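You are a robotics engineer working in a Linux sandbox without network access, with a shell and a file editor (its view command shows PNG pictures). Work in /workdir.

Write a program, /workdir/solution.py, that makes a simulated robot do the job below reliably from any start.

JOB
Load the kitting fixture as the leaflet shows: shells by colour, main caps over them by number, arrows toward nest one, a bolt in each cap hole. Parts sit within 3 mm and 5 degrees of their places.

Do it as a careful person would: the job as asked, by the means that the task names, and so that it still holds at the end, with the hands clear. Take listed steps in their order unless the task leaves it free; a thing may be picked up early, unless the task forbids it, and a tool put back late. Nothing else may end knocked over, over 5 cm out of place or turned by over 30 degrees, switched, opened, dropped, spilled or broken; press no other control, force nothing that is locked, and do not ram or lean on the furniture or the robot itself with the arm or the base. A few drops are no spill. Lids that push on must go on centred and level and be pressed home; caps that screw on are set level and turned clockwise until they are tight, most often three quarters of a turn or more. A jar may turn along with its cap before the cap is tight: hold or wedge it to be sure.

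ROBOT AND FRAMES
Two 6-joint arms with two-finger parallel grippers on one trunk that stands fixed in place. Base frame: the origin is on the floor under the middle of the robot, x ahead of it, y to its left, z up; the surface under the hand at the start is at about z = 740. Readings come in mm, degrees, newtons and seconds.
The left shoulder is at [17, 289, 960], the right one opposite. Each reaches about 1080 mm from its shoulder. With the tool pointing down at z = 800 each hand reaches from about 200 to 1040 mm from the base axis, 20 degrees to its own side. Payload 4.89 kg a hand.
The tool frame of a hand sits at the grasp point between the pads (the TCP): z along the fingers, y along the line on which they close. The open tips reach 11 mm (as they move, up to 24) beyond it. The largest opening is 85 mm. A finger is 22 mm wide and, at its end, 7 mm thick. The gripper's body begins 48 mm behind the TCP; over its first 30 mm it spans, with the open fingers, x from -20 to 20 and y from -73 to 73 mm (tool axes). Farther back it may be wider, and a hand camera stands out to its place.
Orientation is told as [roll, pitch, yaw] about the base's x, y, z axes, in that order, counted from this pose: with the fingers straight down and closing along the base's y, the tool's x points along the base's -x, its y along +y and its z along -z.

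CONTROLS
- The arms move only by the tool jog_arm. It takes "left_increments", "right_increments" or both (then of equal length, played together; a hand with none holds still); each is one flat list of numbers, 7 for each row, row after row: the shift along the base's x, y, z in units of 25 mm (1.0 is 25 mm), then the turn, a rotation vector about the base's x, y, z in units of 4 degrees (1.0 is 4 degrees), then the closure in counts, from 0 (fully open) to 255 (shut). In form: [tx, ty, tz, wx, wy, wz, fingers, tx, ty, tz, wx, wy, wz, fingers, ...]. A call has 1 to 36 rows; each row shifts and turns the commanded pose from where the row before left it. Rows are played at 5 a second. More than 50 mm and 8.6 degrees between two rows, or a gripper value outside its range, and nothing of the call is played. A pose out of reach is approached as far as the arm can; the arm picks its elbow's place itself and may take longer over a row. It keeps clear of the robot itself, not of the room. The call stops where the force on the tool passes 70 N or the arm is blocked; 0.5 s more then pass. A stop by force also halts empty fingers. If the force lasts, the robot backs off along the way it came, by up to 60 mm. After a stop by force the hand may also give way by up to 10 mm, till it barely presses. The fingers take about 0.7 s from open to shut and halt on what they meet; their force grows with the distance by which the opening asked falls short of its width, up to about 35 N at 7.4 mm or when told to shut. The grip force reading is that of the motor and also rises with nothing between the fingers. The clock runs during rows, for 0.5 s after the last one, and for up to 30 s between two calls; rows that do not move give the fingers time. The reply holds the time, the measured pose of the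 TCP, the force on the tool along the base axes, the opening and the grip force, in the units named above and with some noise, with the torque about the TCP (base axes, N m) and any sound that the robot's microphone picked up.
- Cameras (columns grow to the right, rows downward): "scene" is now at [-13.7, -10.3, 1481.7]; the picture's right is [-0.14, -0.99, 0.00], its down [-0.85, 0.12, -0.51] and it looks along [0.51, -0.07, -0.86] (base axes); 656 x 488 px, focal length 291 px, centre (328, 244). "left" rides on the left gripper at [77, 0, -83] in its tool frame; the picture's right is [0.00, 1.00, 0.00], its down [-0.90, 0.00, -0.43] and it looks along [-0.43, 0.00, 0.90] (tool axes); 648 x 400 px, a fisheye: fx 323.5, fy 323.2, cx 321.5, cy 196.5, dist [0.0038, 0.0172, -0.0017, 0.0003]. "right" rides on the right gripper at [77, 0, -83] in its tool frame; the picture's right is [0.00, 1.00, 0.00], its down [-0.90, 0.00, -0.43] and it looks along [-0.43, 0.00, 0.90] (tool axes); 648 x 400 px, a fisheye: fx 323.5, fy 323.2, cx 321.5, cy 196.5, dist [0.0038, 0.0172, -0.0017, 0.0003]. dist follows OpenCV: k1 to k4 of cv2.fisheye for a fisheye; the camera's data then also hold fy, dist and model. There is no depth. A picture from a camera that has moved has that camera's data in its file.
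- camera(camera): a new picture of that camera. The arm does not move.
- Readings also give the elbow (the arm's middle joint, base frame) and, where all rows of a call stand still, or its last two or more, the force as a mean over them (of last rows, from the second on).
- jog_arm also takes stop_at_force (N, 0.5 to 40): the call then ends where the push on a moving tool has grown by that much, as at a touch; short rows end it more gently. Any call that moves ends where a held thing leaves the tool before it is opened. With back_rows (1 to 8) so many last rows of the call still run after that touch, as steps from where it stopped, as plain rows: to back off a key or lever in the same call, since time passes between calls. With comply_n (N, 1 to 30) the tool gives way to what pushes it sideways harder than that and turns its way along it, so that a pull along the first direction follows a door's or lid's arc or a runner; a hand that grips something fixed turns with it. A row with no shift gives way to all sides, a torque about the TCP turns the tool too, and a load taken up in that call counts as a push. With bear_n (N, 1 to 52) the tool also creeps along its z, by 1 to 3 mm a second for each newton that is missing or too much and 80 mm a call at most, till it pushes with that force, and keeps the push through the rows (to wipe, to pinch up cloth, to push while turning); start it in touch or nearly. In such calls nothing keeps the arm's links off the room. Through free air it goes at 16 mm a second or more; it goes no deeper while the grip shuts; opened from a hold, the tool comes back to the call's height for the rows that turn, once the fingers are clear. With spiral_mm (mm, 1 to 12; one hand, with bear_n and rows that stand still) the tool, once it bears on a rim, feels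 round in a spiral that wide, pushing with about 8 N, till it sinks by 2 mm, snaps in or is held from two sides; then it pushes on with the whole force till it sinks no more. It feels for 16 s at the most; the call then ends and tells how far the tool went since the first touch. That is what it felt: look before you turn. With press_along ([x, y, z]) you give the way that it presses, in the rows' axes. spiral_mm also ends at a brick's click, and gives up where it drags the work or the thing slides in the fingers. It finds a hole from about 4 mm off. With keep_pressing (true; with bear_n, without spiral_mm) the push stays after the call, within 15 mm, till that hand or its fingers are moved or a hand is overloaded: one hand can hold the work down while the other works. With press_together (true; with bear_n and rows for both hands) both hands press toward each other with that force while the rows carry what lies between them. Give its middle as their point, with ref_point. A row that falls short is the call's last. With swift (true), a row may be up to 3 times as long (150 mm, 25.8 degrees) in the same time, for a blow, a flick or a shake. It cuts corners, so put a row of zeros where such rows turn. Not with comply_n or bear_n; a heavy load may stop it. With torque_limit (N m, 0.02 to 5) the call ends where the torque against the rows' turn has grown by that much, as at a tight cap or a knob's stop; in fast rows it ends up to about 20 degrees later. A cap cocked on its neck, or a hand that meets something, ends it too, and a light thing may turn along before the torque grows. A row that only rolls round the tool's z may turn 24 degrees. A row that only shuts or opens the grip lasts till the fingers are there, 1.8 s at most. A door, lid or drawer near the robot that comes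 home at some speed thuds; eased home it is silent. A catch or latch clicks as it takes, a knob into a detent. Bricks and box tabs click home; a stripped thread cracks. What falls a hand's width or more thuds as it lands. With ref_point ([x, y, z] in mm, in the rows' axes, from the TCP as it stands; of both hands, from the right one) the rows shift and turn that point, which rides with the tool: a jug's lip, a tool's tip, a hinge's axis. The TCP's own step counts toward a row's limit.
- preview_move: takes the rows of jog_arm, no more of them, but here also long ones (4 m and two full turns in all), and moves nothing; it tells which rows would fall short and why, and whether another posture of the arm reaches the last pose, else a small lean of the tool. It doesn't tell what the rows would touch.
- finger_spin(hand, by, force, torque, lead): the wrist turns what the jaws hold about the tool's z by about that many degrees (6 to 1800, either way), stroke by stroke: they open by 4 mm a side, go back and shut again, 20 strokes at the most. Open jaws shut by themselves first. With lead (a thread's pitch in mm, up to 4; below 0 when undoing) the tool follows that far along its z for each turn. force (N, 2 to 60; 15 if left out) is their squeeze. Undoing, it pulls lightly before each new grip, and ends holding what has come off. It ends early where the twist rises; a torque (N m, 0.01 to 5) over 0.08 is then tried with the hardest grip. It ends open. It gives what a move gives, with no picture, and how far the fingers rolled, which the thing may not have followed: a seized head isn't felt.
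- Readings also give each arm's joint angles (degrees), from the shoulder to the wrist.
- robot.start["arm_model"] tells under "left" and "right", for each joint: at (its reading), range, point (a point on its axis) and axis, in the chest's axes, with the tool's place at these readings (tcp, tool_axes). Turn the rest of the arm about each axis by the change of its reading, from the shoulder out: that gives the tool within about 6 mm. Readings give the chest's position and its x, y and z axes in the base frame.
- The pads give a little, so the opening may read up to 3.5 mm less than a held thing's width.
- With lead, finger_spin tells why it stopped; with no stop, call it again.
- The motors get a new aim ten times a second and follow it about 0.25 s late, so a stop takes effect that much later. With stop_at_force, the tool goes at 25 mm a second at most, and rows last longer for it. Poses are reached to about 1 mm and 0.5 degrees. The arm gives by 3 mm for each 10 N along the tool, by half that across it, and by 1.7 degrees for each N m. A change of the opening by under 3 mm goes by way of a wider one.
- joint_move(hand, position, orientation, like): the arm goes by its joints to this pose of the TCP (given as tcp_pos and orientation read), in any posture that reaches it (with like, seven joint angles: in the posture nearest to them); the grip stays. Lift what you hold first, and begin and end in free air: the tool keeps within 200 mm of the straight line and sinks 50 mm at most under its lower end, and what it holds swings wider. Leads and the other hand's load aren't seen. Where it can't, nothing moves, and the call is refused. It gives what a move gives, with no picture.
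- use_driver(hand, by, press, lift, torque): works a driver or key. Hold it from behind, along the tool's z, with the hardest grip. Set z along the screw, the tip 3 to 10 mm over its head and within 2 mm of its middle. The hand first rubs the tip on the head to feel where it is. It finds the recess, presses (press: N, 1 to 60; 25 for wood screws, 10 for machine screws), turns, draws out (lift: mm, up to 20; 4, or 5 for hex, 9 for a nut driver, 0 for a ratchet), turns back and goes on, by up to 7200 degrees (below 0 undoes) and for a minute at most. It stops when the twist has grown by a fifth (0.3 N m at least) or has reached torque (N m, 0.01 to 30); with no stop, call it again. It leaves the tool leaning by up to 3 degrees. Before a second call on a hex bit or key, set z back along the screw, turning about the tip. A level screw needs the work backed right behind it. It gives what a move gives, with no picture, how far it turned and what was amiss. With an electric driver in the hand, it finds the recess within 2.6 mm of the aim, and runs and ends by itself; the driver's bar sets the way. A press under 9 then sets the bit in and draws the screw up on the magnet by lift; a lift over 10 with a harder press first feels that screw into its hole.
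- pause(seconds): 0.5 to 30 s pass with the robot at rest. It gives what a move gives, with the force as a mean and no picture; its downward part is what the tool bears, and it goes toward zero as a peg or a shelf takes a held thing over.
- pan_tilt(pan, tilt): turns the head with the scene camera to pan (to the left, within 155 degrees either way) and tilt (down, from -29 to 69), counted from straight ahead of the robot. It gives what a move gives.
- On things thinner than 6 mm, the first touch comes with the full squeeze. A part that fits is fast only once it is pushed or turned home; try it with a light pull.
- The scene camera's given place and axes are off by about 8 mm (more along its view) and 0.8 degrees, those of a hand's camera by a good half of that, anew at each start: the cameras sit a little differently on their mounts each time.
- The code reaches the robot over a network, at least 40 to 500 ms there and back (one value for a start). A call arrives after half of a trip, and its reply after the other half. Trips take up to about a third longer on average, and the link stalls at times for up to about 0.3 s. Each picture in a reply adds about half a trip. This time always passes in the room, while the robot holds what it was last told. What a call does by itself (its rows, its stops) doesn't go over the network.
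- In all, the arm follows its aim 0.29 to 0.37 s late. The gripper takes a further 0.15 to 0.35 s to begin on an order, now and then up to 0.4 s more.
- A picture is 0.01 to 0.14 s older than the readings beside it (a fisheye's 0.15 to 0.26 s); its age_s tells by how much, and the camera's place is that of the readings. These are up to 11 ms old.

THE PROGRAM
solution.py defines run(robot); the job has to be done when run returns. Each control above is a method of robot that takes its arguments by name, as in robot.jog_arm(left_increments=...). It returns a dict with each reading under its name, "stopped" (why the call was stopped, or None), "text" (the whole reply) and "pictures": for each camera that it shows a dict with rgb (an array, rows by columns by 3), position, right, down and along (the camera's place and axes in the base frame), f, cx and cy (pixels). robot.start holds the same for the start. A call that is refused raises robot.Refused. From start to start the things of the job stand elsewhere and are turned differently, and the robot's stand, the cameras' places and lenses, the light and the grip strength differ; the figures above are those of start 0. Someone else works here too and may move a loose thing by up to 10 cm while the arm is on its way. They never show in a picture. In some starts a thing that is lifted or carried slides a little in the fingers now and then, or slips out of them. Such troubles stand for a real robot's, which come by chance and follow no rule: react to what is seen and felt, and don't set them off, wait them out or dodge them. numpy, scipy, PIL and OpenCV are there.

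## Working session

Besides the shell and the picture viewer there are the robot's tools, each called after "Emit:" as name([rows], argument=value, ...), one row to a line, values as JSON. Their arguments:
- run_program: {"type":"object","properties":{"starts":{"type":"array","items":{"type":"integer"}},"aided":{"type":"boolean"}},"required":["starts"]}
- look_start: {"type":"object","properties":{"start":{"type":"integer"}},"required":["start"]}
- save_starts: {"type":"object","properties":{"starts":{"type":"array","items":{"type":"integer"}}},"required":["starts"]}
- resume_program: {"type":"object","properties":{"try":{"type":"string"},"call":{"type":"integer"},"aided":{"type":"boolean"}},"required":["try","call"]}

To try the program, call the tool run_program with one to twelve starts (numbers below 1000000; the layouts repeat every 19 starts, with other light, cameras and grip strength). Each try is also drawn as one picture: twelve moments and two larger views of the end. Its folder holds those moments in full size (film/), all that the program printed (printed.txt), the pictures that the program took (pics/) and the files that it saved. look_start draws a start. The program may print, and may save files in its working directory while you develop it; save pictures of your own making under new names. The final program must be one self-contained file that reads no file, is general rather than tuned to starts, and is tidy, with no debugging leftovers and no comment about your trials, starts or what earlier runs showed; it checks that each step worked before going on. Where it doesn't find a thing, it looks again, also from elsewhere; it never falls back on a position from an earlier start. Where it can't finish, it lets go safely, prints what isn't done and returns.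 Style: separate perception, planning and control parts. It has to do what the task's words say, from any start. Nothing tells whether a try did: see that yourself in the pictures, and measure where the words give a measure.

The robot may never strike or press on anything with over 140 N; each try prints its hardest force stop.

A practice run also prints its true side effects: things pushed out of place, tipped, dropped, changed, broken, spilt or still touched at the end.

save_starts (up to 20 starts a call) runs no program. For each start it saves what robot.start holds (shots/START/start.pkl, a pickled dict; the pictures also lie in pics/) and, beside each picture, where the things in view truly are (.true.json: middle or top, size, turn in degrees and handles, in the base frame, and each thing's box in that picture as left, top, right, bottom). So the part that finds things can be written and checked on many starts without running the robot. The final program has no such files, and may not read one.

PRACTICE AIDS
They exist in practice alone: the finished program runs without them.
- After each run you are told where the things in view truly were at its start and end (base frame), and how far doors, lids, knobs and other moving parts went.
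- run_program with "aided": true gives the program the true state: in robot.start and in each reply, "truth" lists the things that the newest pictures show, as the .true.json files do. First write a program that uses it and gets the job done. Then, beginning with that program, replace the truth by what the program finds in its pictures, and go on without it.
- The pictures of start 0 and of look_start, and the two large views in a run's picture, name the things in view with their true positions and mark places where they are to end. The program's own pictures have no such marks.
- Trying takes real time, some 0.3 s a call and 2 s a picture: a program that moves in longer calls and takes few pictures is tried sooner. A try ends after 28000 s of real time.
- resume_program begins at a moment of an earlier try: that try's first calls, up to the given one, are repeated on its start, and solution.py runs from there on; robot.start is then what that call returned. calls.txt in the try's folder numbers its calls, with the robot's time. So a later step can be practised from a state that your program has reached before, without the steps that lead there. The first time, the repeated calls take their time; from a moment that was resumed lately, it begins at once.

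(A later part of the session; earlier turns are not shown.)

```bash
cd /workdir; cat src/p6_job.py
```

```text
# ======================================================================================
# The job
# ======================================================================================

# Views as (azimuth, slant, distance); those for calibration with a place along the row of patches.
CALIBRATION_VIEWS = [(150, (0, 25, 220)), (150, (-80, 30, 190)), (50, (-130, 15, 210)), (50, (-60, 5, 130)),
                     (-40, (0, 20, 400)), (-130, (20, 45, 190)), (-130, (75, 25, 170))]
WIDE_VIEWS = [(0, 15, 340), (-80, 30, 320), (80, 30, 320)]
CLOSE_VIEWS = [(0, 25, 200), (-100, 30, 200), (100, 30, 200), (180, 20, 200)]
# Where to try next, beside the measured place, when a part does not go in.
PROBES = [(0, 0, 0), (0, 0, 0), (1.5, 0, 0), (-1.5, 0, 0), (0, 1.5, 0), (0, -1.5, 0)]


def middle_of(part, pose=None):
    return apply(part.pose if pose is None else pose, part.shape.middle)


class Job:
    # How often a part is worked on in a round at the most; it is sought a few times more, so that its place is known.
    ROUNDS, HANDLINGS, SEARCHES = 4, 14, 17
    TIME_LIMIT = 3000

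    def __init__(self, robot):
        self.rig, self.world = Rig(robot), World()
        self.planner = Planner(self.world, [hand.arm for hand in self.rig.hands.values()])
        self.hand = self.rig.hands["left"]
        self.asides = cycle((0, -35, 0, 35))
        self.in_hand = self.held = self.misreading = None

    # ---- getting about

    def path_to(self, hand, pose, opening=FULLY_OPEN):
        return self.planner.path(hand.arm, hand.tool, pose, (int(hand.opening), int(opening)))

    def park(self, hand):
        if apart(hand.tool, hand.arm.parked)[0] > 10:
            path = self.path_to(hand, hand.arm.parked)
            hand.follow(path or [shifted(hand.tool, 100 * Z), hand.arm.parked])

    def use(self, arm):
        """Work with this arm from now on; the other one gets out of its way."""
        if arm is not self.hand.arm:
            self.park(self.hand)
            self.hand = self.rig.hands[arm.side]

    def travel(self, pose, opening=FULLY_OPEN):
        """Take the empty hand to a pose; False if the arm cannot."""
        path = self.path_to(self.hand, pose, opening)
        if path is None or not self.hand.can_follow(path):
            return False
        self.hand.opening = opening
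        self.hand.follow(path)
        return True

    def look(self):
        """A picture from the empty working hand."""
        view = self.rig.picture(self.hand.side)
        self.note_absent(view)
        return view

    def look_at_load(self):
        """Take a picture, and update how the held part sits in the fingers. Returns the picture, and
        whether the part was made out well."""
        view, part, tool, before = self.rig.picture(self.hand.side), self.in_hand, self.hand.tool, self.held
        seen = find_in_hand(view, self.world, part, tool, before @ self.misreading)
        if seen.is_likely:
            self.held = inverse(tool) @ seen.pose @ inverse(self.misreading)
        view.grippers.append((part.shape, tool @ self.held, ANY))
        self.note_absent(view)
        return view, seen.traced > (0.55 if apart(before, self.held)[0] > 6 else 0.4)

    def note_absent(self, view):
        """Parts that are plainly not where they were count as lost."""
        prepare([view], self.world)
        for part in [] if self.lost_parts() else self.world.parts:
            if part.pose is not None and np.linalg.norm(middle_of(part) - view.pose[:3, 3]) < 380:
                seen = Sighting([view], part.shape, part.pose)
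                if seen.area > 500 and seen.shown > 0.6 and seen.suits < 0.35:
                    part.lose()

    def look_at(self, target, wishes, enough=None, arms=None, marks=None):
        """Pictures of a point from the wished sides, as far as the hands can get there."""
        views = []
        for arm in arms or sorted(self.planner.arms, key=lambda arm: arm is not self.hand.arm):
            for wish in wishes:
                pose = self.planner.viewpoint(arm, np.asarray(target, float), wish, marks)
                if pose is not None and len(views) < (enough or len(wishes)):
                    self.use(arm)
                    if self.travel(pose):
                        views.append(self.look())
            if len(views) >= min(2, enough or len(wishes)):
                break
        return views

    # ---- learning the station

    def clear_the_view(self):
        for hand in self.rig.hands.values():
            high = max(hand.tool[2, 3], 1060)
            over_park = frame((*hand.arm.parked[:2, 3], high), FINGERS_DOWN)
            hand.follow([shifted(hand.tool, (high - hand.tool[2, 3]) * Z), over_park, hand.arm.parked])

    def locate_station(self):
        pan, tilt = self.rig.readings["head pan, tilt"]
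        for aside, up in ((0, 0), (0, 10), (20, 0), (-20, 0)):
            if aside or up:
                self.rig.turn_head(pan + aside, tilt - up)
            view = self.rig.picture("scene")
            if find_station(view, self.world):
                self.world.set_bench(find_bench([view], self.world))
                return view
        raise GiveUp("the fixture, the bolt rack and the leaflet were not all found")

    def calibrate_cameras(self):
        """Look at the fixture's patches from many sides with each hand."""
        world, views = self.world, []
        for aside in (0, 40):
            for arm, (along, wish) in product(self.planner.arms[::-1], CALIBRATION_VIEWS):
                target = apply(world.fixture, (-80, arm.sign * (along + aside), PLATE_TOP))
                views += self.look_at(target, [wish], arms=[arm])
            pose, share = calibrate(views, world)
            balance_on_labels(views, pose)
            world.fixed["fixture"] = (world.fixed["fixture"][0], pose, None)
            prepare(views, world)
            world.colours = read_colours(views, pose)
            if share > 0.75 and None not in world.colours:
                world.fixed["fixture"] = (fixture_shape(world.colours), pose, None)
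                world.digits = read_digits(views, pose)
                return
        raise GiveUp("the fixture's patches could not be made out")

    def survey(self, azimuth=0):
        """Pictures from high up that together show the work area."""
        views, distance = [], 400
        places = [(60, 470), (-140, 420), (-150, 130), (40, 0), (-150, -130), (-60, -380)]
        for x, y in places if self.hand.side == "left" else places[::-1]:
            arms = sorted(self.planner.arms, key=lambda arm: -arm.sign * (y + 1))
            views += self.look_at(apply(self.world.fixture, (x, y, 0)), [(azimuth, 20, distance)], arms=arms)
        return views

    def find_parts(self, scene):
        world, views = self.world, self.survey()
        for name in ("rack", "leaflet"):
            refine_fixed(views, world, name)
        world.set_bench(find_bench([scene, *views], world))
        cap, bolt = cap_shape(), bolt_shape()
        world.parts = [Part(SHELL, shell_shape(colour), colour) for colour in world.colours]
        world.parts += [Part(CAP, cap) for _ in NEST_Y] + [Part(BOLT, bolt) for _ in RACK_HOLES]
        for part, hole in zip(world.of_kind(BOLT), world.rack_holes()):
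            part.pose = settled(part, hole)
        for azimuth in (70, -70, None):
            for part in world.parts:
                if part.pose is None:
                    seen = find_upright(views, world, part)
                    part.pose = settled(part, seen.pose) if seen else None
            if azimuth is None or all(part.pose is not None for part in world.parts):
                break
            views = self.survey(azimuth)
        for part in world.parts:
            if part.pose is None:
                part.lose(world.fixture[:3, 3])
                self.find(part)

    def number_caps(self):
        """Read each cap from close by, again from other sides until the numbers are clear."""
        caps = self.world.of_kind(CAP)
        scores, views, unclear = np.zeros((5, 5)), [[] for _ in caps], range(5)
        for first in range(3):
            for i in unclear:
                if caps[i].pose is None:
                    self.find(caps[i])
                wishes = [(azimuth, 15, 170) for azimuth in np.roll((0, -90, 90), first)]
                views[i] = views[i][-1:] + self.look_at(middle_of(caps[i]), wishes, enough=1)
                if self.confirm(caps[i], views[i], (4, 4, 0.5, 0.5, 0.5, 5)):
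                    caps[i].pose, scores[i] = read_cap(views[i], self.world, caps[i].pose)
            numbers = linear_sum_assignment(-scores)[1]
            unclear = [i for i in range(5) if scores[i].argmax() != numbers[i] or scores[i].max() < 0.6]
            if not unclear:
                break
        if len(unclear) > 1:
            raise GiveUp("the caps' numbers could not be read")
        for cap, number in zip(caps, numbers):
            cap.label = int(number) + 1

    # ---- keeping track of the parts

    def lost_parts(self):
        return [part for part in self.world.parts
                if part.pose is None and part is not self.in_hand and part.attempts < self.SEARCHES]

    def confirm(self, part, views, spread, trusting=False):
        """Update a part's pose from pictures; if it is not about where it was, it is lost.

        When `trusting`, it keeps its pose unless the pictures speak against that.
        A seated part is measured from its seat, so that small errors cannot pile up.
        """
        if part.pose is not None and views:
            free = (1, 1, 0, 0, 0, 1) if part.lies_flat else np.ones(6)
            seat = self.world.seat_taken_by(part)
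            seen = track(views, self.world, part, part.pose if seat is None else seat, np.multiply(spread, free))
            if seen.is_good:
                part.pose = settled(part, seen.pose)
                return True
            if trusting and (seen.suits > 0.4 or seen.shown < 0.3):
                return True
            part.lose()
        return False

    def find(self, part):
        """Search for a lost part: first round where it was, then all over the bench."""
        centre, aside = np.array([*part.last_seen[:2], BENCH_Z + 25]), next(self.asides)
        wide, close = (np.add(wishes, (aside, 0, 0)) for wishes in (WIDE_VIEWS, CLOSE_VIEWS))
        searches = [(lambda: self.look_at(centre, wide), 260), (lambda: self.look_at(centre, close), 150),
                    (lambda: self.survey(aside), 2000), (lambda: self.survey(70) + self.survey(-70), 2000)]
        for pictures, within in searches:
            views = pictures()
            self.drop_missing(views)
            seen = find_fallen(views, self.world, part, centre, within)
            if seen:
                near, marks = middle_of(part, seen.pose), apply(seen.pose, part.shape.points[part.shape.probes(30)[0]])
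                views.sort(key=lambda view: -Sighting([view], part.shape, seen.pose).area)
                views = views[:2] + self.look_at(near, close, enough=3, marks=marks)
                seen = find_fallen(views, self.world, part, near, 60, [seen.pose])
            if seen:
                part.pose = settled(part, seen.pose)
                self.check_number(part, views)
                self.check_neighbours(part, views)
                return
        part.attempts += 8
        raise Setback("it was not found")

    def drop_missing(self, views):
        """A part that has fallen may have knocked another away; that one counts as lost too."""
        for part in self.world.parts:
            if part.pose is not None and not self.world.is_seated(part):
                prepare(views, self.world, part)
                seen = Sighting(views, part.shape, part.pose)
                if seen.area > 1000 and seen.shown > 0.5 and seen.suits < 0.6 and seen.traced < 0.35:
                    part.lose()

    def check_neighbours(self, part, views):
        """Measure anew the parts round one that has fallen."""
        for other in self.world.parts:
            if other is part or other.pose is None:
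                continue
            if np.linalg.norm(middle_of(other) - middle_of(part)) < 130:
                prepare(views, self.world, other)
                seen = Sighting(views, other.shape, other.pose)
                if seen.area > 1000 and seen.shown > 0.4:
                    self.confirm(other, views, (1, 1, 0.3, 1.5, 1.5, 1.5))

    def check_number(self, part, views):
        """Turn a cap's pose by its arrow, and trade numbers with another cap if its labels clearly say so."""
        if part.kind is CAP:
            part.pose, scores = read_cap(views, self.world, part.pose)
            number = int(scores.argmax()) + 1
            if part.label and scores.max() > max(0.75, scores[part.label - 1] + 0.15):
                other = next(cap for cap in self.world.of_kind(CAP) if cap.label == number)
                other.label, part.label = part.label, number

    # ---- picking up

    def choose_transfer(self, part):
        """The cheapest way to take a part to its seat, or a step nearer, that the arm can follow."""
        tools = {side: hand.tool for side, hand in self.rig.hands.items()}
        for options in self.planner.transfers(part, tools, self.hand.arm):
            refused, untried = [], (option for option in options if not part.was_missed_from(option[0].pick))
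            for plan, release in islice(untried, 400):
                place = release.tool(inverse(plan.grasp))
                known = any(arm is plan.arm and max(*apart(pick, plan.pick), *apart(end, place)) < 12
                            for arm, pick, end in refused)
                if len(refused) < 8 and not known:
                    self.use(plan.arm)
                    there = self.path_to(self.hand, self.over(part, plan, 45), plan.opening)
                    onward = self.planner.path(plan.arm, plan.pick, shifted(place, 70 * Z), (int(plan.width),))
                    if there and onward and self.hand.can_follow([*there, plan.pick]) \
                            and self.hand.can_follow([*there, *onward, place]):
                        return plan
                    refused.append((plan.arm, plan.pick, place))
        return None

    @staticmethod
    def over(part, plan, room):
        """The pose on the way down to a pick at which the finger tips are `room` over the part."""
        closing = plan.pick[:3, 1]
        top = apply(part.pose, part.shape.corners)[:, 2].max()
        depth = top - apply(plan.pick, hand_points(plan.opening))[:, 2].min()
        return shifted(plan.pick, unit(Z - closing[2] * closing) * (min(depth, 70) + room))

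    @staticmethod
    def miss(part, pick, reason):
        part.misses.append(pick)
        if part.pose is not None:
            part.lose()
        raise Setback(reason)

    def pick_up(self, part, plan):
        """Go over a part, see exactly where it is, and close the fingers on it."""
        hand = self.hand
        if not self.travel(self.over(part, plan, 45), plan.opening):
            raise Setback("the arm cannot get over it")
        view = self.look()
        if not self.confirm(part, [view], (3, 3, 0.7, 2, 2, 5)):
            self.miss(part, plan.pick, "it is not where it was")
        before = part.pose
        self.check_number(part, [view])
        if apart(before, part.pose)[1] > 90:
            raise Setback("its arrow points the other way")
        plan.aim_at(part)
        hand.settle_at(self.over(part, plan, 6), 1)
        if hand.feel_to(plan.pick, 10) > 4:
            self.miss(part, plan.pick, "the fingers met something on the way down")
        view = self.look()
        if not self.confirm(part, [view], (2, 2, 0.3, 1, 1, 3), trusting=True):
            self.miss(part, plan.pick, "it is no longer between the fingers")
        self.misreading = frame()
        if part.kind is not BOLT:
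            self.misreading = inverse(part.pose) @ fit_in_hand(view, part, hand.tool, part.pose)
        plan.aim_at(part)
        error = inverse(hand.tool) @ plan.pick
        if np.linalg.norm(error[:3, 3]) > 9:
            raise Setback("it has moved")
        if not hand.close_on(plan.width):
            self.miss(part, plan.pick, "the fingers did not get hold of it")
        self.held = nudge(np.r_[error[:3, 3] * (1, 0, 1), turn_of(error[:3, :3]) * Y]) @ inverse(plan.grasp)
        self.in_hand, part.misses = part, []
        part.lose()

    def push_free(self, part, anyhow=False):
        """Push a part gently to where it has more room, or `anyhow` so that it lies otherwise; False
        if there is no way to."""
        untried = (push for push in self.planner.pushes(part, anyhow) if not part.was_missed_from(push[1]))
        for arm, start, end in islice(untried, 12):
            self.use(arm)
            hand, above = self.hand, shifted(start, 40 * Z)
            there = self.path_to(hand, above, 0)
            if there and hand.can_follow([*there, start, end, shifted(end, 70 * Z)]) and self.travel(above, 0):
                part.misses.append(start)
                hand.settle_at(above, 1)
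                if hand.feel_to(start, 8) < 3:
                    hand.feel_to(end, 15)
                part.lose(middle_of(part) + (hand.tool[:3, 3] - start[:3, 3]) * (1, 1, 0))
                self.back_off()
                return True
        return False

    # ---- putting down

    def carrying_path(self, part, end, room=14):
        """The way for the held part; it is low, unless a lost part may lie in it."""
        hand, load = self.hand, apply(self.held, part.shape.solid[::4])
        return self.planner.path(hand.arm, hand.tool, end, (int(hand.gap),), load, 74 if self.lost_parts() else room)

    def choose_release(self, part):
        """Where to put the held part, and the path to a pose just over that."""
        hand = self.hand
        for options in self.planner.releases_of_held(part, hand.arm, hand.tool, self.held, hand.held_width):
            for release in islice(options, 0, 24, 2):
                path = self.carrying_path(part, release.tool(self.held, release.entry))
                place = release.tool(self.held)
                if path and hand.can_follow([*path, place, shifted(place, 70 * Z)]):
                    return release, path[:-1]
        raise Setback("no place to put it down can be reached")

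    def carry(self, part):
        """Carry the part to just over its place, checking the hold before the last stretch and at the end."""
        hand = self.hand
        release, path = self.choose_release(part)
        far = [i for i, pose in enumerate(path) if np.linalg.norm(pose[:2, 3] - path[-1][:2, 3]) > 150]
        hand.follow(path[:max(far, default=0) + 1], 25)
        self.look_at_load()
        for _ in range(3):
            release, path = self.choose_release(part)
            hand.follow(path, 25)
            view, made_out = self.look_at_load()
            wanted = release.tool(self.held)
            if np.linalg.norm(wanted[:2, 3] - hand.tool[:2, 3]) < 8 and apart(wanted, hand.tool)[1] < 8:
                break
        if part.kind is BOLT and not release.on_bench:
            if not made_out:
                raise Setback("it cannot be made out in the fingers")
            self.aim_at_hole(release, view)
        return release

    def aim_at_hole(self, release, view):
        """Measure the cap under a bolt once more, in the picture that shows the bolt over it."""
        for cap in self.world.of_kind(CAP):
            if self.world.is_seated(cap) and apart(cap.pose, release.seat)[0] < HOLE_X + 5:
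                seen = track([view], self.world, cap, cap.pose, (0.7, 0.7, 0.1, 0.2, 0.2, 0.5))
                if seen.is_good:
                    mouth = apply(inverse(cap.pose) @ release.seat, HOLE_TOP * Z)
                    release.seat = shifted(release.seat, (apply(seen.pose, mouth) - apply(cap.pose, mouth)) * (1, 1, 0))

    def insert(self, part, release, aside):
        """Lower the held part into its place; True if it is deep enough to be let go."""
        hand, home = self.hand, shifted(release.tool(self.held, -1), aside)
        hand.settle_at(shifted(release.tool(self.held, release.entry), aside))
        short = hand.feel_to(home, part.kind.push)
        if release.on_bench:
            return True
        if part.kind is BOLT:
            return self.check_bolt(release) and short < release.slack
        if short > release.slack:
            hand.feel_for_hole(-Z)
            short = hand.feel_to(home, part.kind.push)
        return short < release.slack

    def check_bolt(self, release):
        """Whether the held bolt is in line with its hole. If its tip stands on the face round the hole,
        the height of that face tells by how much the pictures misread its distance."""
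        eye, tool = self.look_at_load()[0].pose[:3, 3], self.hand.tool
        tip, reading = (tool @ self.held)[:3, 3], self.held @ self.misreading
        over_face = tip[2] - self.world.terrain().at(release.seat[:3, 3], 6)
        if abs(over_face) < 7:
            self.held = inverse(tool) @ shifted(tool @ self.held, (tip - eye) * over_face / (eye[2] - tip[2]))
            self.misreading = inverse(self.held) @ reading
        return np.linalg.norm((tip - release.seat[:3, 3])[:2]) < 10

    def put_down(self, part):
        """Bring the held part home, let go, and see where it is."""
        for aside in PROBES:
            release = self.carry(part)
            if self.insert(part, release, aside):
                break
        else:
            part.attempts += 2
            raise Blocked("it does not go into its place")
        self.hand.set_fingers(release.opening)
        self.in_hand, part.pose = None, release.seat
        part.laid_at.append(middle_of(part))
        self.back_off()
        view = self.look()
        if self.confirm(part, [view], (2, 2, 0.3, 3, 3, 3)) and sits_at(part, release.seat):
            self.check_number(part, [view])
        else:
            part.lose(middle_of(part, release.seat))

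    def back_off(self):
        rise = min(70, BENCH_Z + 220 - self.hand.tool[2, 3])
        if rise > 0:
            self.hand.follow([shifted(self.hand.tool, rise * Z)], 25)

    def get_clear(self):
        """Lift the hand; where the robot is in its own way, first move gently out toward the arm's side."""
        for _ in range(4):
            hand = self.hand
            if hand.can_follow([shifted(hand.tool, rise * Z) for rise in (35, 70)]):
                return self.back_off()
            outward = hand.arm.parked[:3, 3] * (1, 0.3, 0) + 150 * X - hand.tool[:3, 3] * (1, 1, 0)
            hand.feel_to(shifted(hand.tool, 40 * unit(outward)), 8)

    def let_go_safely(self):
        """Take what the hand still holds to a free spot, lower it until it touches, and open."""
        hand, part = self.hand, self.in_hand
        if hand.held_width:
            here = middle_of(part, hand.tool @ self.held)
            for spot in self.planner.free_spots(part, here):
                path = self.carrying_path(part, shifted(hand.tool, (spot - here) * (1, 1, 0)), 35)
                if path and hand.can_follow(path):
                    hand.follow(path, 25)
                    break
            fall = self.world.terrain().clearance(hand.tool @ self.held, part.shape.corners, 0)
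            hand.feel_to(shifted(hand.tool, -(fall + 3) * Z), 6)
            hand.set_fingers(min(hand.gap + 15, FULLY_OPEN))

    def recover(self):
        """After a setback, end with an empty hand that is clear of everything."""
        for step in (self.let_go_safely, self.note_drop, self.get_clear):
            with suppress(Setback):
                step()

    def note_drop(self):
        if self.in_hand:
            self.in_hand.lose(middle_of(self.in_hand, self.hand.tool @ self.held))
            self.in_hand = None
        elif self.hand.opening == 0:
            self.hand.set_fingers(min(self.hand.gap + 15, FULLY_OPEN))

    # ---- the order of the work

    def next_part(self):
        """A lost part, else the topmost that lies askew on the fixture, else the next in the leaflet's order."""
        world = self.world
        if self.lost_parts():
            return self.lost_parts()[0]
        waiting = [part for part in world.parts
                   if part.pose is not None and not world.is_seated(part) and part.attempts < self.HANDLINGS]
        askew = [part for part in waiting if world.is_over_fixture(middle_of(part))]
        if askew:
            return max(askew, key=lambda part: middle_of(part)[2])
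        due = [part for part in waiting if world.vacant(world.ready_seats(part), part)]
        return min(due, default=None, key=lambda part: (
            (SHELL, CAP, BOLT).index(part.kind), not part.attempts, -part.label if part.kind is CAP else 0))

    def inspect(self):
        """Look at each nest, and measure anew what can be seen in it."""
        for index in range(len(NEST_Y)):
            target = apply(self.world.nest(index), 55 * Z)
            views = self.look_at(target, [(azimuth, 30, 210) for azimuth in (40, -40, 0)], enough=1)
            parts = self.world.in_nest(index)
            capped = any(part.kind is CAP for part in parts)
            for part in parts:
                if not (capped and part.kind is SHELL) and self.confirm(part, views, (1, 1, 0.3, 1.5, 1.5, 1.5)):
                    self.check_number(part, views)

    def move(self, part):
        """Take a part to its seat or a step nearer; False if there is no way to grip it."""
        plan = self.choose_transfer(part)
        if plan:
            self.pick_up(part, plan)
            self.put_down(part)
        return plan is not None

    def make_room(self, part):
        """Take the nearest of the seated bolts round a part back to the rack; False if there is none."""
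        distances = {bolt: np.linalg.norm((middle_of(bolt) - middle_of(part))[:2])
                     for bolt in self.world.of_kind(BOLT) if self.world.is_seated(bolt)}
        bolt = min(distances, key=distances.get, default=None)
        if bolt is None or distances[bolt] > 120:
            return False
        bolt.in_the_way = True
        try:
            return self.move(bolt)
        finally:
            bolt.in_the_way = False

    def advance(self, part):
        """Move a part on. After two misses, or where there is no grip, push it free or make room for it."""
        if len(part.misses) % 3 == 2 and self.push_free(part):
            return
        if not (self.move(part) or self.push_free(part) or self.make_room(part) or self.push_free(part, anyhow=True)):
            part.lose()
            part.attempts += 3
            raise Setback("no way to grip it was found")

    def work_on(self, part):
        if self.rig.readings["clock"] > self.TIME_LIMIT:
            raise GiveUp("the job takes too long")
        part.attempts += 1
        try:
            if part.pose is None:
                self.find(part)
            else:
                self.advance(part)
        except Setback as setback:
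            print(f"{part}: {setback}")
            self.recover()
            if isinstance(setback, Blocked):
                self.inspect()

    def load(self):
        """Work in rounds until a last look at the nests leaves nothing to do."""
        for _ in range(self.ROUNDS):
            for part in self.world.parts:
                part.attempts = 0
            while self.next_part():
                while part := self.next_part():
                    self.work_on(part)
                self.inspect()

    def report(self):
        undone = [str(part) for part in self.world.parts if not self.world.is_seated(part)]
        if undone or not self.world.parts:
            print("Not in place:", ", ".join(undone) or "any part")
        else:
            print("The fixture is loaded.")

    def run(self):
        try:
            self.clear_the_view()
            scene = self.locate_station()
            self.calibrate_cameras()
            self.find_parts(scene)
            self.number_caps()
            self.load()
        except (GiveUp, Setback) as reason:
            print(f"Stopped: {reason}")
            self.recover()
        with suppress(Setback):
            self.park(self.hand)
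        self.report()


def run(robot):
    Job(robot).run()
```

```bash
cd /workdir; cat src/p3_recognition.py; cat src/p5_control.py
```

```text
# ======================================================================================
# Perception: finding the things
# ======================================================================================


class Sighting:
    """A pose found for a shape. It covers `area` pixels; the other measures are shares: of the shape
    that is `shown`, of its pixels that suit its looks, of those that nothing else explains, and of
    its edges that the pictures bear out."""

    def __init__(self, views, shape, pose):
        gain, suited, self.area, whole = evidence(views, shape, pose[None], 1500)[:, 0]
        self.shown = self.area / (whole + 1)
        self.pose, self.suits, self.adds = pose, suited / (self.area + 1), gain / (self.area + 1)
        edges = [edges_of(view, shape, pose, 3) for view in views]
        met = sum(e.weights @ ramp(np.abs(e.errors(pose)), 2, 1) for e in edges)
        self.traced = met / (1 + sum(e.lengths.sum() for e in edges))

    @property
    def merit(self):
        return self.area * (self.adds + 0.5 * (self.traced - 0.4))

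    @property
    def clarity(self):
        return self.traced + 0.25 * self.adds

    @property
    def is_likely(self):
        return self.area > 100 and self.suits > min(0.6, 0.82 - self.traced / 2)

    @property
    def stands_out(self):
        return self.is_likely and self.adds > 0

    @property
    def is_good(self):
        return self.is_likely and self.adds > -0.15 and self.clarity > 0.44


def prepare(views, world, without=None):
    for view in views:
        view.expect(world.things(without), world)


def find_standing(views, shape, xs, ys, yaws):
    """The best place on a grid for a thing that stands upright on the bench."""
    x, y, yaw = (grid.ravel() for grid in np.meshgrid(xs, ys, yaws))
    guesses = frame(np.c_[x, y, np.full(len(x), BENCH_Z)], turn(np.outer(yaw, Z)))
    return Sighting(views, shape, climb(views, shape, guesses, np.array([14, 14, 0, 0, 0, 6]), rounds=16)[0])


def find_station(view, world):
    """Put the fixture, the bolt rack and the leaflet of the head's picture in the world; False if one is not seen."""
    fixture = fixture_shape([TINTED] * 5)
    found = find_standing([view], fixture, range(300, 850, 20), range(-350, 351, 16), range(-30, 31, 10))
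    world.fixed = {"fixture": (fixture, found.pose, None)}
    x, y = found.pose[:2, 3]
    searches = [("rack", rack_shape(), None, (-250, 200), 600, range(-90, 90, 15)),
                ("leaflet", leaflet_shape(), ANY, (90, 300), 250, range(-30, 31, 10))]
    for name, shape, look, (near, far), aside, yaws in searches:
        if found.stands_out:
            prepare([view], world)
            found = find_standing([view], shape, x + np.arange(near, far, 20), y + np.arange(-aside, aside, 20), yaws)
            world.fixed[name] = (shape, refine([view], shape, found.pose, np.array([15, 15, 0, 0, 0, 5])), look)
    return found.stands_out


def refine_fixed(views, world, name):
    """Improve the pose of the rack or the leaflet from the hands' pictures."""
    shape, pose, look = world.fixed.pop(name)
    prepare(views, world)
    spread = np.array([10, 10, 0, 0, 0, 2])
    pose = refine(views, shape, climb(views, shape, pose[None], spread, rounds=14)[0], spread)
    world.fixed[name] = (shape, pose, look)


def find_bench(views, world):
    """The corners of the bench's outline, from where its colour shows."""
    places = Terrain.places()[::4, ::4]
    points = np.concatenate([places, np.full(places.shape[:2] + (1,), BENCH_Z)], -1)
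    green = np.zeros(places.shape[:2], np.uint8)
    for view in views:
        cells, inside = view.cells(view.project(points))
        green |= inside & (view.suits[BENCH].take(cells) > 0.6)
    green = cv2.morphologyEx(green, cv2.MORPH_OPEN, np.ones((5, 5), np.uint8))
    _, regions, measures, _ = cv2.connectedComponentsWithStats(cv2.dilate(green, np.ones((5, 5), np.uint8)))
    seen = places[(green > 0) & (regions == 1 + measures[1:, cv2.CC_STAT_AREA].argmax())]
    local = (seen - world.fixture[:2, 3]) @ world.fixture[:2, :2]
    (near, right), (far, left) = np.percentile(local, (0.3, 99.7), axis=0)
    return rectangle(near - 4, far + 4, right - 4, left + 4) @ world.fixture[:2, :2].T + world.fixture[:2, 3]


def calibrate(views, world):
    """Fit the fixture's pose and the cameras' mounts together to the colour patches.

    Returns the pose, and the share of the patches' edges that it fits within a pixel.
    """
    shape, pose, _ = world.fixed["fixture"]
    patches, cameras = patches_shape([TINTED] * 5), list(dict.fromkeys(view.camera for view in views))
    edges = []
    for view in views:
        view.expect([], world)
        view.explained[:] = 0.5
        seen = climb([view], shape, pose[None], np.array([12, 12, 4, 0, 0, 1.5]), rounds=14)[0]
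        view.expect([(shape, seen, None)], world)
        edges.append(edges_of(view, patches, refine([view], patches, seen, np.array([5, 5, 5, 1, 1, 1])), 2))

    def adopt(values):
        for camera, own in zip(cameras, values[3:].reshape(-1, 9)):
            camera.mount, camera.shift = own[:6], own[6:]
        return pose @ frame((*values[:2], 0), turn(values[2] * Z))

    def errors_of(values):
        fixture = adopt(values)
        return np.concatenate([e.errors(fixture) for e in edges])

    spread = np.r_[30, 30, 5, np.tile(np.repeat([5, 0.6, 0.6], 3), len(cameras))]
    values = np.zeros(len(spread))
    for tolerance in (40, 8, 2.5, 1):
        values = fit_edges(errors_of, values, spread, np.concatenate([e.weights for e in edges]), tolerance)
        if tolerance < 8:
            for view in views:
                view.expect([(shape, adopt(values), None)], world)
            edges = [edges_of(view, patches, adopt(values), 2) for view in views]
    return adopt(values), np.mean(np.abs(errors_of(values)) < 1)


def fields(views, pose, half_sizes, step):
    """Each good view of a flat field in the x-y plane of a pose, with the pixels that it covers."""
    xs, ys = (np.arange(-half, half + 0.01, step) for half in half_sizes)
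    corners = apply(pose, np.c_[rectangle(xs[0], xs[-1], ys[0], ys[-1]), np.zeros(4)])
    for view in views:
        if unit(view.pose[:3, 3] - pose[:3, 3]) @ pose[:3, 2] > 0.45 and view.shows(corners).all():
            yield view, view.patch(pose, xs, ys), cv2.contourArea(view.project(corners).astype(np.float32))


def balance_on_labels(views, fixture):
    """Set each camera's white by the fixture's number labels."""
    for camera in {view.camera for view in views}:
        own = [view for view in views if view.camera is camera]
        whites = [np.percentile(patch, 70, axis=(0, 1)) for place in LABEL_PLACES
                  for _, patch, _ in fields(own, fixture @ frame(place), (9, 11), 1)]
        cast = np.median(whites, axis=0)
        camera.white = camera.white * cast / cast.mean()
        for view in own:
            view.balance()


def read_colours(views, fixture):
    """The colour of each nest's patch; None for one that is not clear."""
    colours = []
    for place in PATCH_PLACES:
        point = apply(fixture, place)
        votes = [view.suits[:TINTED].reshape(TINTED, -1)[:, view.cells(view.project(point))[0]]
                 for view in views if view.shows(point)]
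        share = np.mean(votes, axis=0) if votes else np.zeros(TINTED)
        colours.append(int(share.argmax()) if share.max() > 0.5 else None)
    return colours


def glyph(patch):
    """A label's digit at a standard place and size, as a vector of length one."""
    light = patch.mean(2)
    paper, dark = np.percentile(light, (75, 4))
    ink = np.clip((paper - light) / (paper - dark + 0.02) - 0.25, 0, 0.75)
    moments = cv2.moments(ink)
    mass = moments["m00"] + 1e-6
    scale = np.sqrt(moments["mu02"] / mass) / 6 + 1e-3
    warp = np.array([[scale, 0, moments["m10"] / mass - 12 * scale], [0, scale, moments["m01"] / mass - 14 * scale]])
    digit = cv2.warpAffine(ink, warp, (25, 29), flags=cv2.INTER_LINEAR | cv2.WARP_INVERSE_MAP)
    digit = cv2.GaussianBlur(digit, (0, 0), 1.0).ravel()
    return unit(digit - digit.mean())


def read_digits(views, fixture):
    """The nests' numbers as the fixture's labels show them, to compare the caps' numbers with."""
    found = [list(fields(views, fixture @ frame(place), (9.5, 10), 0.4)) for place in LABEL_PLACES]
    return np.array([unit(sum(glyph(patch) * area for _, patch, area in seen)) for seen in found])


def read_cap(views, world, pose):
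    """A cap's pose with the arrow the right way round, and how well each number fits its labels.

    Both ways round fit the body alike. Labels that no view shows give no score.
    """
    xs, ys = np.meshgrid(np.arange(-9, 9.1, 0.5), np.arange(-10, 10.1, 0.5), indexing="ij")
    outline = CAP_ARROW.astype(np.float32)
    arrow = np.array([cv2.pointPolygonTest(outline, point, False) > 0 for point in zip(xs.ravel(), ys.ravel())])
    pointing = unit(arrow * 1.0 - arrow[::-1])
    seen = fields(views, pose @ frame(CROWN_TOP * Z), (9, 10), 0.5)
    if sum(area * ramp(colour_measures(patch)[2], 0.1, 0.3).ravel() @ pointing for _, patch, area in seen) < 0:
        pose = pose @ frame(axes=turn(180 * Z))
    scores, total = np.zeros(5), 0
    for label in CAP_LABELS:
        for _, patch, area in fields(views, pose @ label, (5.4, 5.6), 0.25):
            if area > 120:
                scores, total = scores + area * (world.digits @ glyph(patch)), total + area
    return pose, scores / max(total, 1)


def resting(shape, axes, level=BENCH_Z):
    """Poses with given axes whose lowest point lies at a level, above the origin."""
    lowest = (axes[..., 2, :] @ shape.corners.T).min(-1)
    return frame(np.multiply.outer(level - lowest, Z), axes)


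def settled(part, pose):
    """A pose that is nearly one of lying flat on the bench, made exactly so. A bolt, which is the
    same all round, gets the spin that puts its y level."""
    if part.kind is BOLT:
        axis = pose[:3, 2]
        level = unit(np.cross(Z, axis)) if angle_to(axis, Z) > 8 else swing(Z, axis) @ Y
        return frame(pose[:3, 3], np.array([np.cross(level, axis), level, axis]).T)
    for rest in part.kind.rests:
        up = pose[:3, :3] @ rest[2]
        flat = resting(part.shape, swing(up, Z) @ pose[:3, :3])
        shift = apply(pose, part.shape.middle) - apply(flat, part.shape.middle)
        if angle_to(up, Z) < 5 and abs(shift[2]) < 3:
            return shifted(flat, shift * (1, 1, 0))
    return pose


def guesses_from(views, part, rng, count, anyhow):
    """Poses that put some point of a part on a pixel of its look that nothing known explains.

    It stands upright on the bench, or with `anyhow` lies in any way on anything.
    """
    shape, guesses = part.shape, []
    look = {SHELL: part.label, CAP: GREY, BOLT: BLACK}[part.kind]
    for view in views:
        odd = np.float32(view.suits[look] - view.explained)
        if anyhow and part.kind is SHELL:
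            odd = np.maximum(odd, 0.6 * (view.suits[METAL] - view.explained))
        rows, columns = np.nonzero(cv2.erode(odd, np.ones((2, 2), np.uint8)) > 0.25)
        if len(rows):
            chosen = rng.choice(len(rows), count, p=odd[rows, columns] ** 3 / np.sum(odd[rows, columns] ** 3))
            rests = part.kind.rests[rng.integers(len(part.kind.rests), size=count) * anyhow]
            tipped = anyhow & (rng.random(count) < 0.6)
            axes = turn(np.outer(rng.uniform(0, 360, count), Z)) @ rests
            axes = turn(rng.normal(size=(count, 3)) * 25 * tipped[:, None]) @ axes
            level = BENCH_Z + anyhow * rng.choice([0, 0, PLATE_TOP, NEST_FLOOR, RACK_TOP, 60], count)
            poses = resting(shape, axes, level)
            own = shape.points if anyhow else shape.points[shape.looks == look]
            points = np.einsum("nij,nj->ni", axes, own[rng.integers(len(own), size=count)]) + poses[:, :3, 3]
            hits = view.at_height(view.camera.rays[rows[chosen], columns[chosen]], points[:, 2])
            guesses.append(shifted(poses, hits - points))
    return np.concatenate(guesses) if guesses else np.zeros((0, 4, 4))


def rims(views, shape, allowed):
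    """The likeliest poses of a shell that lies on its side on the bench, within some cells of the
    terrain's grid. From above, little more shows of it than its rim, a bright half ring."""
    flat = resting(shape, turn(np.outer(range(0, 360, 10), Z)) @ turn(90 * X))
    places = Terrain.places()
    points = np.dstack([places, np.full(Terrain.SIZE, 2 * flat[0, 2, 3] - BENCH_Z)]).astype(np.float32)
    bright, seen = np.zeros((2, *Terrain.SIZE), np.float32)
    for view in views:
        light = cv2.GaussianBlur((view.rgb * view.gains).mean(2), (0, 0), 0.7)
        ridges = ramp(cv2.morphologyEx(light, cv2.MORPH_TOPHAT, np.ones((9, 9), np.uint8)), 0.02, 0.12)
        shown = view.shows(points)
        bright += shown * ridges.take(view.cells(view.project(points))[0])
        seen += shown
    scores = []
    for pose in flat:
        kernel = np.zeros((37, 37), np.float32)
        for radius, weight in ((25.25, 1), (20, -0.5), (30.5, -0.5)):
            cells = np.rint(arc(radius, 0, 180, 100) @ pose[:2, [0, 2]].T / Terrain.CELL).astype(int) + 18
            np.add.at(kernel, tuple(cells.T), weight / 100)
        scores.append(cv2.filter2D(bright / (seen + 0.5), -1, kernel) * allowed)
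    best, poses = np.max(scores, axis=0), []
    while len(poses) < 3 and best.max() > 0.2:
        cell = np.unravel_index(best.argmax(), best.shape)
        poses.append(shifted(flat[np.argmax([score[cell] for score in scores])], (*places[cell], 0)))
        best[np.linalg.norm(places - places[cell], axis=-1) < 20] = 0
    return poses


def find_upright(views, world, part):
    """The likeliest place of a part that stands upright on the bench, or None."""
    prepare(views, world, part)
    guesses = guesses_from(views, part, np.random.default_rng(0), 1500, False)
    guesses = guesses[(world.from_edge(guesses[:, :3, 3]) > 0) & (world.ground.at(guesses[:, :3, 3]) < BENCH_Z + 1)]
    if not len(guesses):
        return None
    spread = np.array([5, 5, 0, 0, 0, 12])
    found = [Sighting(views, part.shape, pose) for pose in climb(views, part.shape, guesses, spread)]
    best = max(found, key=lambda sighting: sighting.stands_out * sighting.merit)
    best = Sighting(views, part.shape, refine(views, part.shape, best.pose, spread))
    return best if best.is_good else None


def find_fallen(views, world, part, near, within, hints=()):
    """The likeliest pose of a part that lies anyhow within a distance of a point, or None.

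    The hints are poses that are worth a closer look.
    """
    prepare(views, world, part)
    shape, terrain = part.shape, world.terrain(part)
    points = shape.points[shape.probes(120)[0]]

    def plausibility(poses):
        placed = apply(poses, points)
        sunk = ramp(terrain.at(placed, -2) - placed[..., 2], 2, 8).mean(1)
        afloat = np.maximum((placed[..., 2] - terrain.at(placed, 4)).min(1) - 3, 0)
        return np.exp(-6 * sunk) / (1 + (afloat / 6) ** 2)

    guesses = guesses_from(views, part, np.random.default_rng(len(views)), 12000, True)
    middles = apply(guesses, shape.middle[None])[:, 0]
    guesses = guesses[(np.linalg.norm((middles - near)[:, :2], axis=1) < within) & (world.from_edge(middles) > 0)]
    guesses = guesses[np.argsort(-plausibility(guesses), kind="stable")[:12000]]
    poses = np.zeros((0, 4, 4))
    if len(guesses):
        poses = climb(views, shape, guesses, np.array([6, 6, 5, 12, 12, 12]), None, 40, 14, 1.5, plausibility)
        poses = np.array([*poses, *hints])
        poses = climb(views, shape, poses, np.array([3, 3, 3, 12, 12, 12]), None, 4, 10, 1.5, plausibility)
    found = [Sighting(views, shape, refine(views, shape, pose, np.array([2, 2, 2, 4, 4, 4]))) for pose in poses]
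    if part.kind is SHELL:
        allowed = (np.linalg.norm(Terrain.places() - near[:2], axis=-1) < within) & (world.inland > 0)
        found += [Sighting(views, shape, refine(views, shape, pose, np.array([2, 2, 0.3, 0.3, 0.3, 6])))
                  for pose in rims(views, shape, allowed & (terrain.heights < BENCH_Z + 1))]
    for seat in world.vacant(world.seats(part) + world.rack_holes() * (part.kind is BOLT), part):
        if views and np.linalg.norm((seat[:3, 3] - near)[:2]) < within:
            found.append(Sighting(views, shape, refine(views, shape, seat, np.array([1, 1, 0.3, 1, 1, 1]))))
    # The inside of a shell is bare metal like much of the fixture, so its edges have to be clearer.
    found = [seen for seen in found if seen.is_good and (part.kind is not SHELL or seen.clarity > 0.53)]
    return max(found, key=lambda seen: np.sqrt(seen.area) * (seen.adds + 2 * (seen.traced - 0.4)), default=None)


def track(views, world, part, pose, spread):
    """Find a part again near a pose."""
    prepare(views, world, part)
    spread = np.asarray(spread, float)
    near = climb(views, part.shape, pose[None], spread, rounds=7)[0]
    fits = [refine(views, part.shape, start, spread, expected=pose) for start in (near, pose)]
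    return max((Sighting(views, part.shape, fit) for fit in fits), key=lambda seen: seen.clarity)


def pads_of(tool):
    """A pose between the pads, with its z along the line of sight of the hand's camera."""
    return tool @ frame(16 * Z, turn(-38 * Y))


def fit_in_hand(view, part, tool, pose):
    """Fit a held part's pose as far as the pads leave it free to move."""
    return refine([view], part.shape, pose, part.kind.play, pads_of(tool))


def find_in_hand(view, world, part, tool, held):
    """How a part sits between the fingers, as a sighting in the base frame.

    One picture tells little of its distance, so that is kept unless the part has clearly slid.
    """
    prepare([view], world, part)
    shape, play, pads = part.shape, part.kind.play * (part.kind.play > 1), pads_of(tool)
    steady = Sighting([view], shape, refine([view], shape, tool @ held, part.kind.play * (1, 1, 0, 1, 1, 1), pads))
    slides = np.random.default_rng(0).normal(size=(12000, 6)) * 1.7 * play
    slides[::2, :3] += 9 * -Z @ pads[:3, :3] * (1, 0, 1)
    starts = climb([view], shape, varied(shape, tool @ held, slides, pads), play / 2, pads, 20, 12, by_edges=1.5)

    def merit(sighting):
        return sighting.adds * sighting.area / (steady.area + 1) + 0.5 * sighting.traced

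    slid = [Sighting([view], shape, fit_in_hand(view, part, tool, start)) for start in starts]
    return max([steady, *(sighting for sighting in slid if sighting.traced > steady.traced + 0.15)], key=merit)
# ======================================================================================
# Control: moving the arms and taking pictures
# ======================================================================================


class Setback(Exception):
    """A step did not work; it can be tried again."""


class Blocked(Setback):
    """A part does not go into its place."""


class GiveUp(Exception):
    """The job cannot be finished."""


def in_steps(start, poses, step, degrees=8.0):
    """The fewest poses that follow a path closely and lie no farther apart than one row may."""
    dense = [start]
    for pose in poses:
        first = dense[-1]
        change = np.r_[pose[:3, 3] - first[:3, 3], turn_of(pose[:3, :3] @ first[:3, :3].T)]
        count = int(max(np.linalg.norm(change[:3]) / step, np.linalg.norm(change[3:]) / degrees)) + 1
        dense += [frame(first[:3, 3] + change[:3] * k / count, turn(change[3:] * k / count) @ first[:3, :3])
                  for k in range(1, count + 1)]
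    kept = [0]
    for i in range(2, len(dense)):
        distance, angle = apart(dense[kept[-1]], dense[i])
        passed = np.array([pose[:3, 3] for pose in dense[kept[-1]:i + 1]]) - dense[kept[-1]][:3, 3]
        if distance > step or angle > degrees or np.linalg.norm(np.cross(passed, unit(passed[-1])), axis=1).max() > 2:
            kept.append(i - 1)
    return [dense[i] for i in kept[1:]] + [dense[-1]]


def rows_for(start, poses, closure):
    rows = []
    for before, pose in zip([start, *poses], poses):
        rows.append([*(pose[:3, 3] - before[:3, 3]) / 25, *turn_of(pose[:3, :3] @ before[:3, :3].T) / 4, closure])
    return rows


class Rig:
    """The robot, with its latest readings."""

    def __init__(self, robot):
        self.robot, self.readings = robot, robot.start
        self.cameras = {name: Camera() for name in ("left", "right", "scene")}
        self.hands = {side: Hand(self, Arm(side, robot.start)) for side in ("left", "right")}

    def picture(self, name):
        picture = self.robot.camera(camera=name)["pictures"][name]
        grippers = [(gripper_shape(3 * round(hand.gap / 3)), hand.tool, None) for hand in self.hands.values()]
        return View(picture, self.cameras[name], grippers)

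    def turn_head(self, pan, tilt):
        self.readings = self.robot.pan_tilt(pan=float(pan), tilt=float(tilt))


class Hand:
    """One arm with its gripper. Every move is counted from the measured pose, so errors do not add up."""

    def __init__(self, rig, arm):
        self.rig, self.arm, self.side = rig, arm, arm.side
        self.opening, self.held_width = FULLY_OPEN, None

    @property
    def tool(self):
        angles = self.rig.readings[f"{self.side}_orientation"]
        axes = Rotation.from_euler("xyz", angles, degrees=True).as_matrix() @ FINGERS_DOWN
        return frame(self.rig.readings[f"{self.side}_tcp_pos"] + self.rig.cameras[self.side].shift, axes)

    @property
    def gap(self):
        return self.rig.readings[f"{self.side}_finger_gap"]

    @property
    def closure(self):
        return (FULLY_OPEN - self.opening) * 3

    def increments(self, rows):
        return {f"{self.side}_increments": [float(value) for row in rows for value in row]}

    def play(self, rows, **options):
        """Play rows; True if they ended at the touch that was asked for."""
        for at in range(0, len(rows), 36):
            reply = self.rig.readings = self.rig.robot.jog_arm(**self.increments(rows[at:at + 36]), **options)
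            stopped = reply["stopped"] or ""
            if self.held_width and ("left the tool" in stopped or self.gap < max(self.held_width - 7, 1.2)):
                self.held_width = None
                raise Setback("it slipped out of the fingers")
            if stopped and options:
                return True
            if stopped or any("out of reach" in key for key in reply):
                raise Setback(f"the {self.side} arm stopped: {stopped or 'out of reach'}")
        return False

    def rest(self, count):
        return [[0] * 6 + [self.closure]] * count

    def follow(self, poses, step=45, **options):
        """Move along poses, waiting at sharp corners so that they are not cut."""
        rows = []
        for row in rows_for(self.tool, in_steps(self.tool, poses, step), self.closure):
            last, this = np.array((rows or [row])[-1][:3]), np.array(row[:3])
            if min(np.linalg.norm(last), np.linalg.norm(this)) > 0.1 and angle_to(unit(last), unit(this)) > 65:
                rows += self.rest(1)
            rows.append(row)
        return self.play(rows + self.rest(2), **options)

    def can_follow(self, poses):
        """Ask the robot whether it could go along poses."""
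        for step in (60, 100, 160, 400):
            chosen = np.flatnonzero(np.diff(np.cumsum([max(distance, 2.5 * angle) for distance, angle in map(
                apart, [self.tool, *poses], poses)]) // step, append=np.inf))
            if len(chosen) <= 36:
                break
        rows = rows_for(self.tool, [poses[i] for i in chosen], self.closure)
        try:
            reply = self.rig.robot.preview_move(**self.increments(rows))
        except self.rig.robot.Refused:
            return False
        return "fall short" not in reply["text"]

    def settle_at(self, pose, tolerance=0.5):
        """Go to a pose nearby and correct until the hand is there."""
        for _ in range(4):
            error = self.tool[:3, 3] - pose[:3, 3]
            if np.linalg.norm(error * (1, 1, 0.3)) < tolerance and apart(self.tool, pose)[1] < tolerance:
                break
            self.follow([pose], 25)

    def feel_to(self, pose, force):
        """Go slowly to a pose, or until something is touched; how far short the hand ends."""
        self.follow([pose], 5, stop_at_force=force)
        return np.linalg.norm(self.tool[:3, 3] - pose[:3, 3])

    def feel_for_hole(self, direction):
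        self.play(self.rest(2), bear_n=6, spiral_mm=4, press_along=[float(value) for value in direction])

    def set_fingers(self, opening):
        self.opening, self.held_width = opening, None
        self.play(self.rest(5))

    def close_on(self, width):
        """Shut the fingers; True if they hold something of about this width."""
        self.set_fingers(0)
        self.held_width = width if max(width - 6, 1.2) < self.gap < width + 6 else None
        return self.held_width is not None
```

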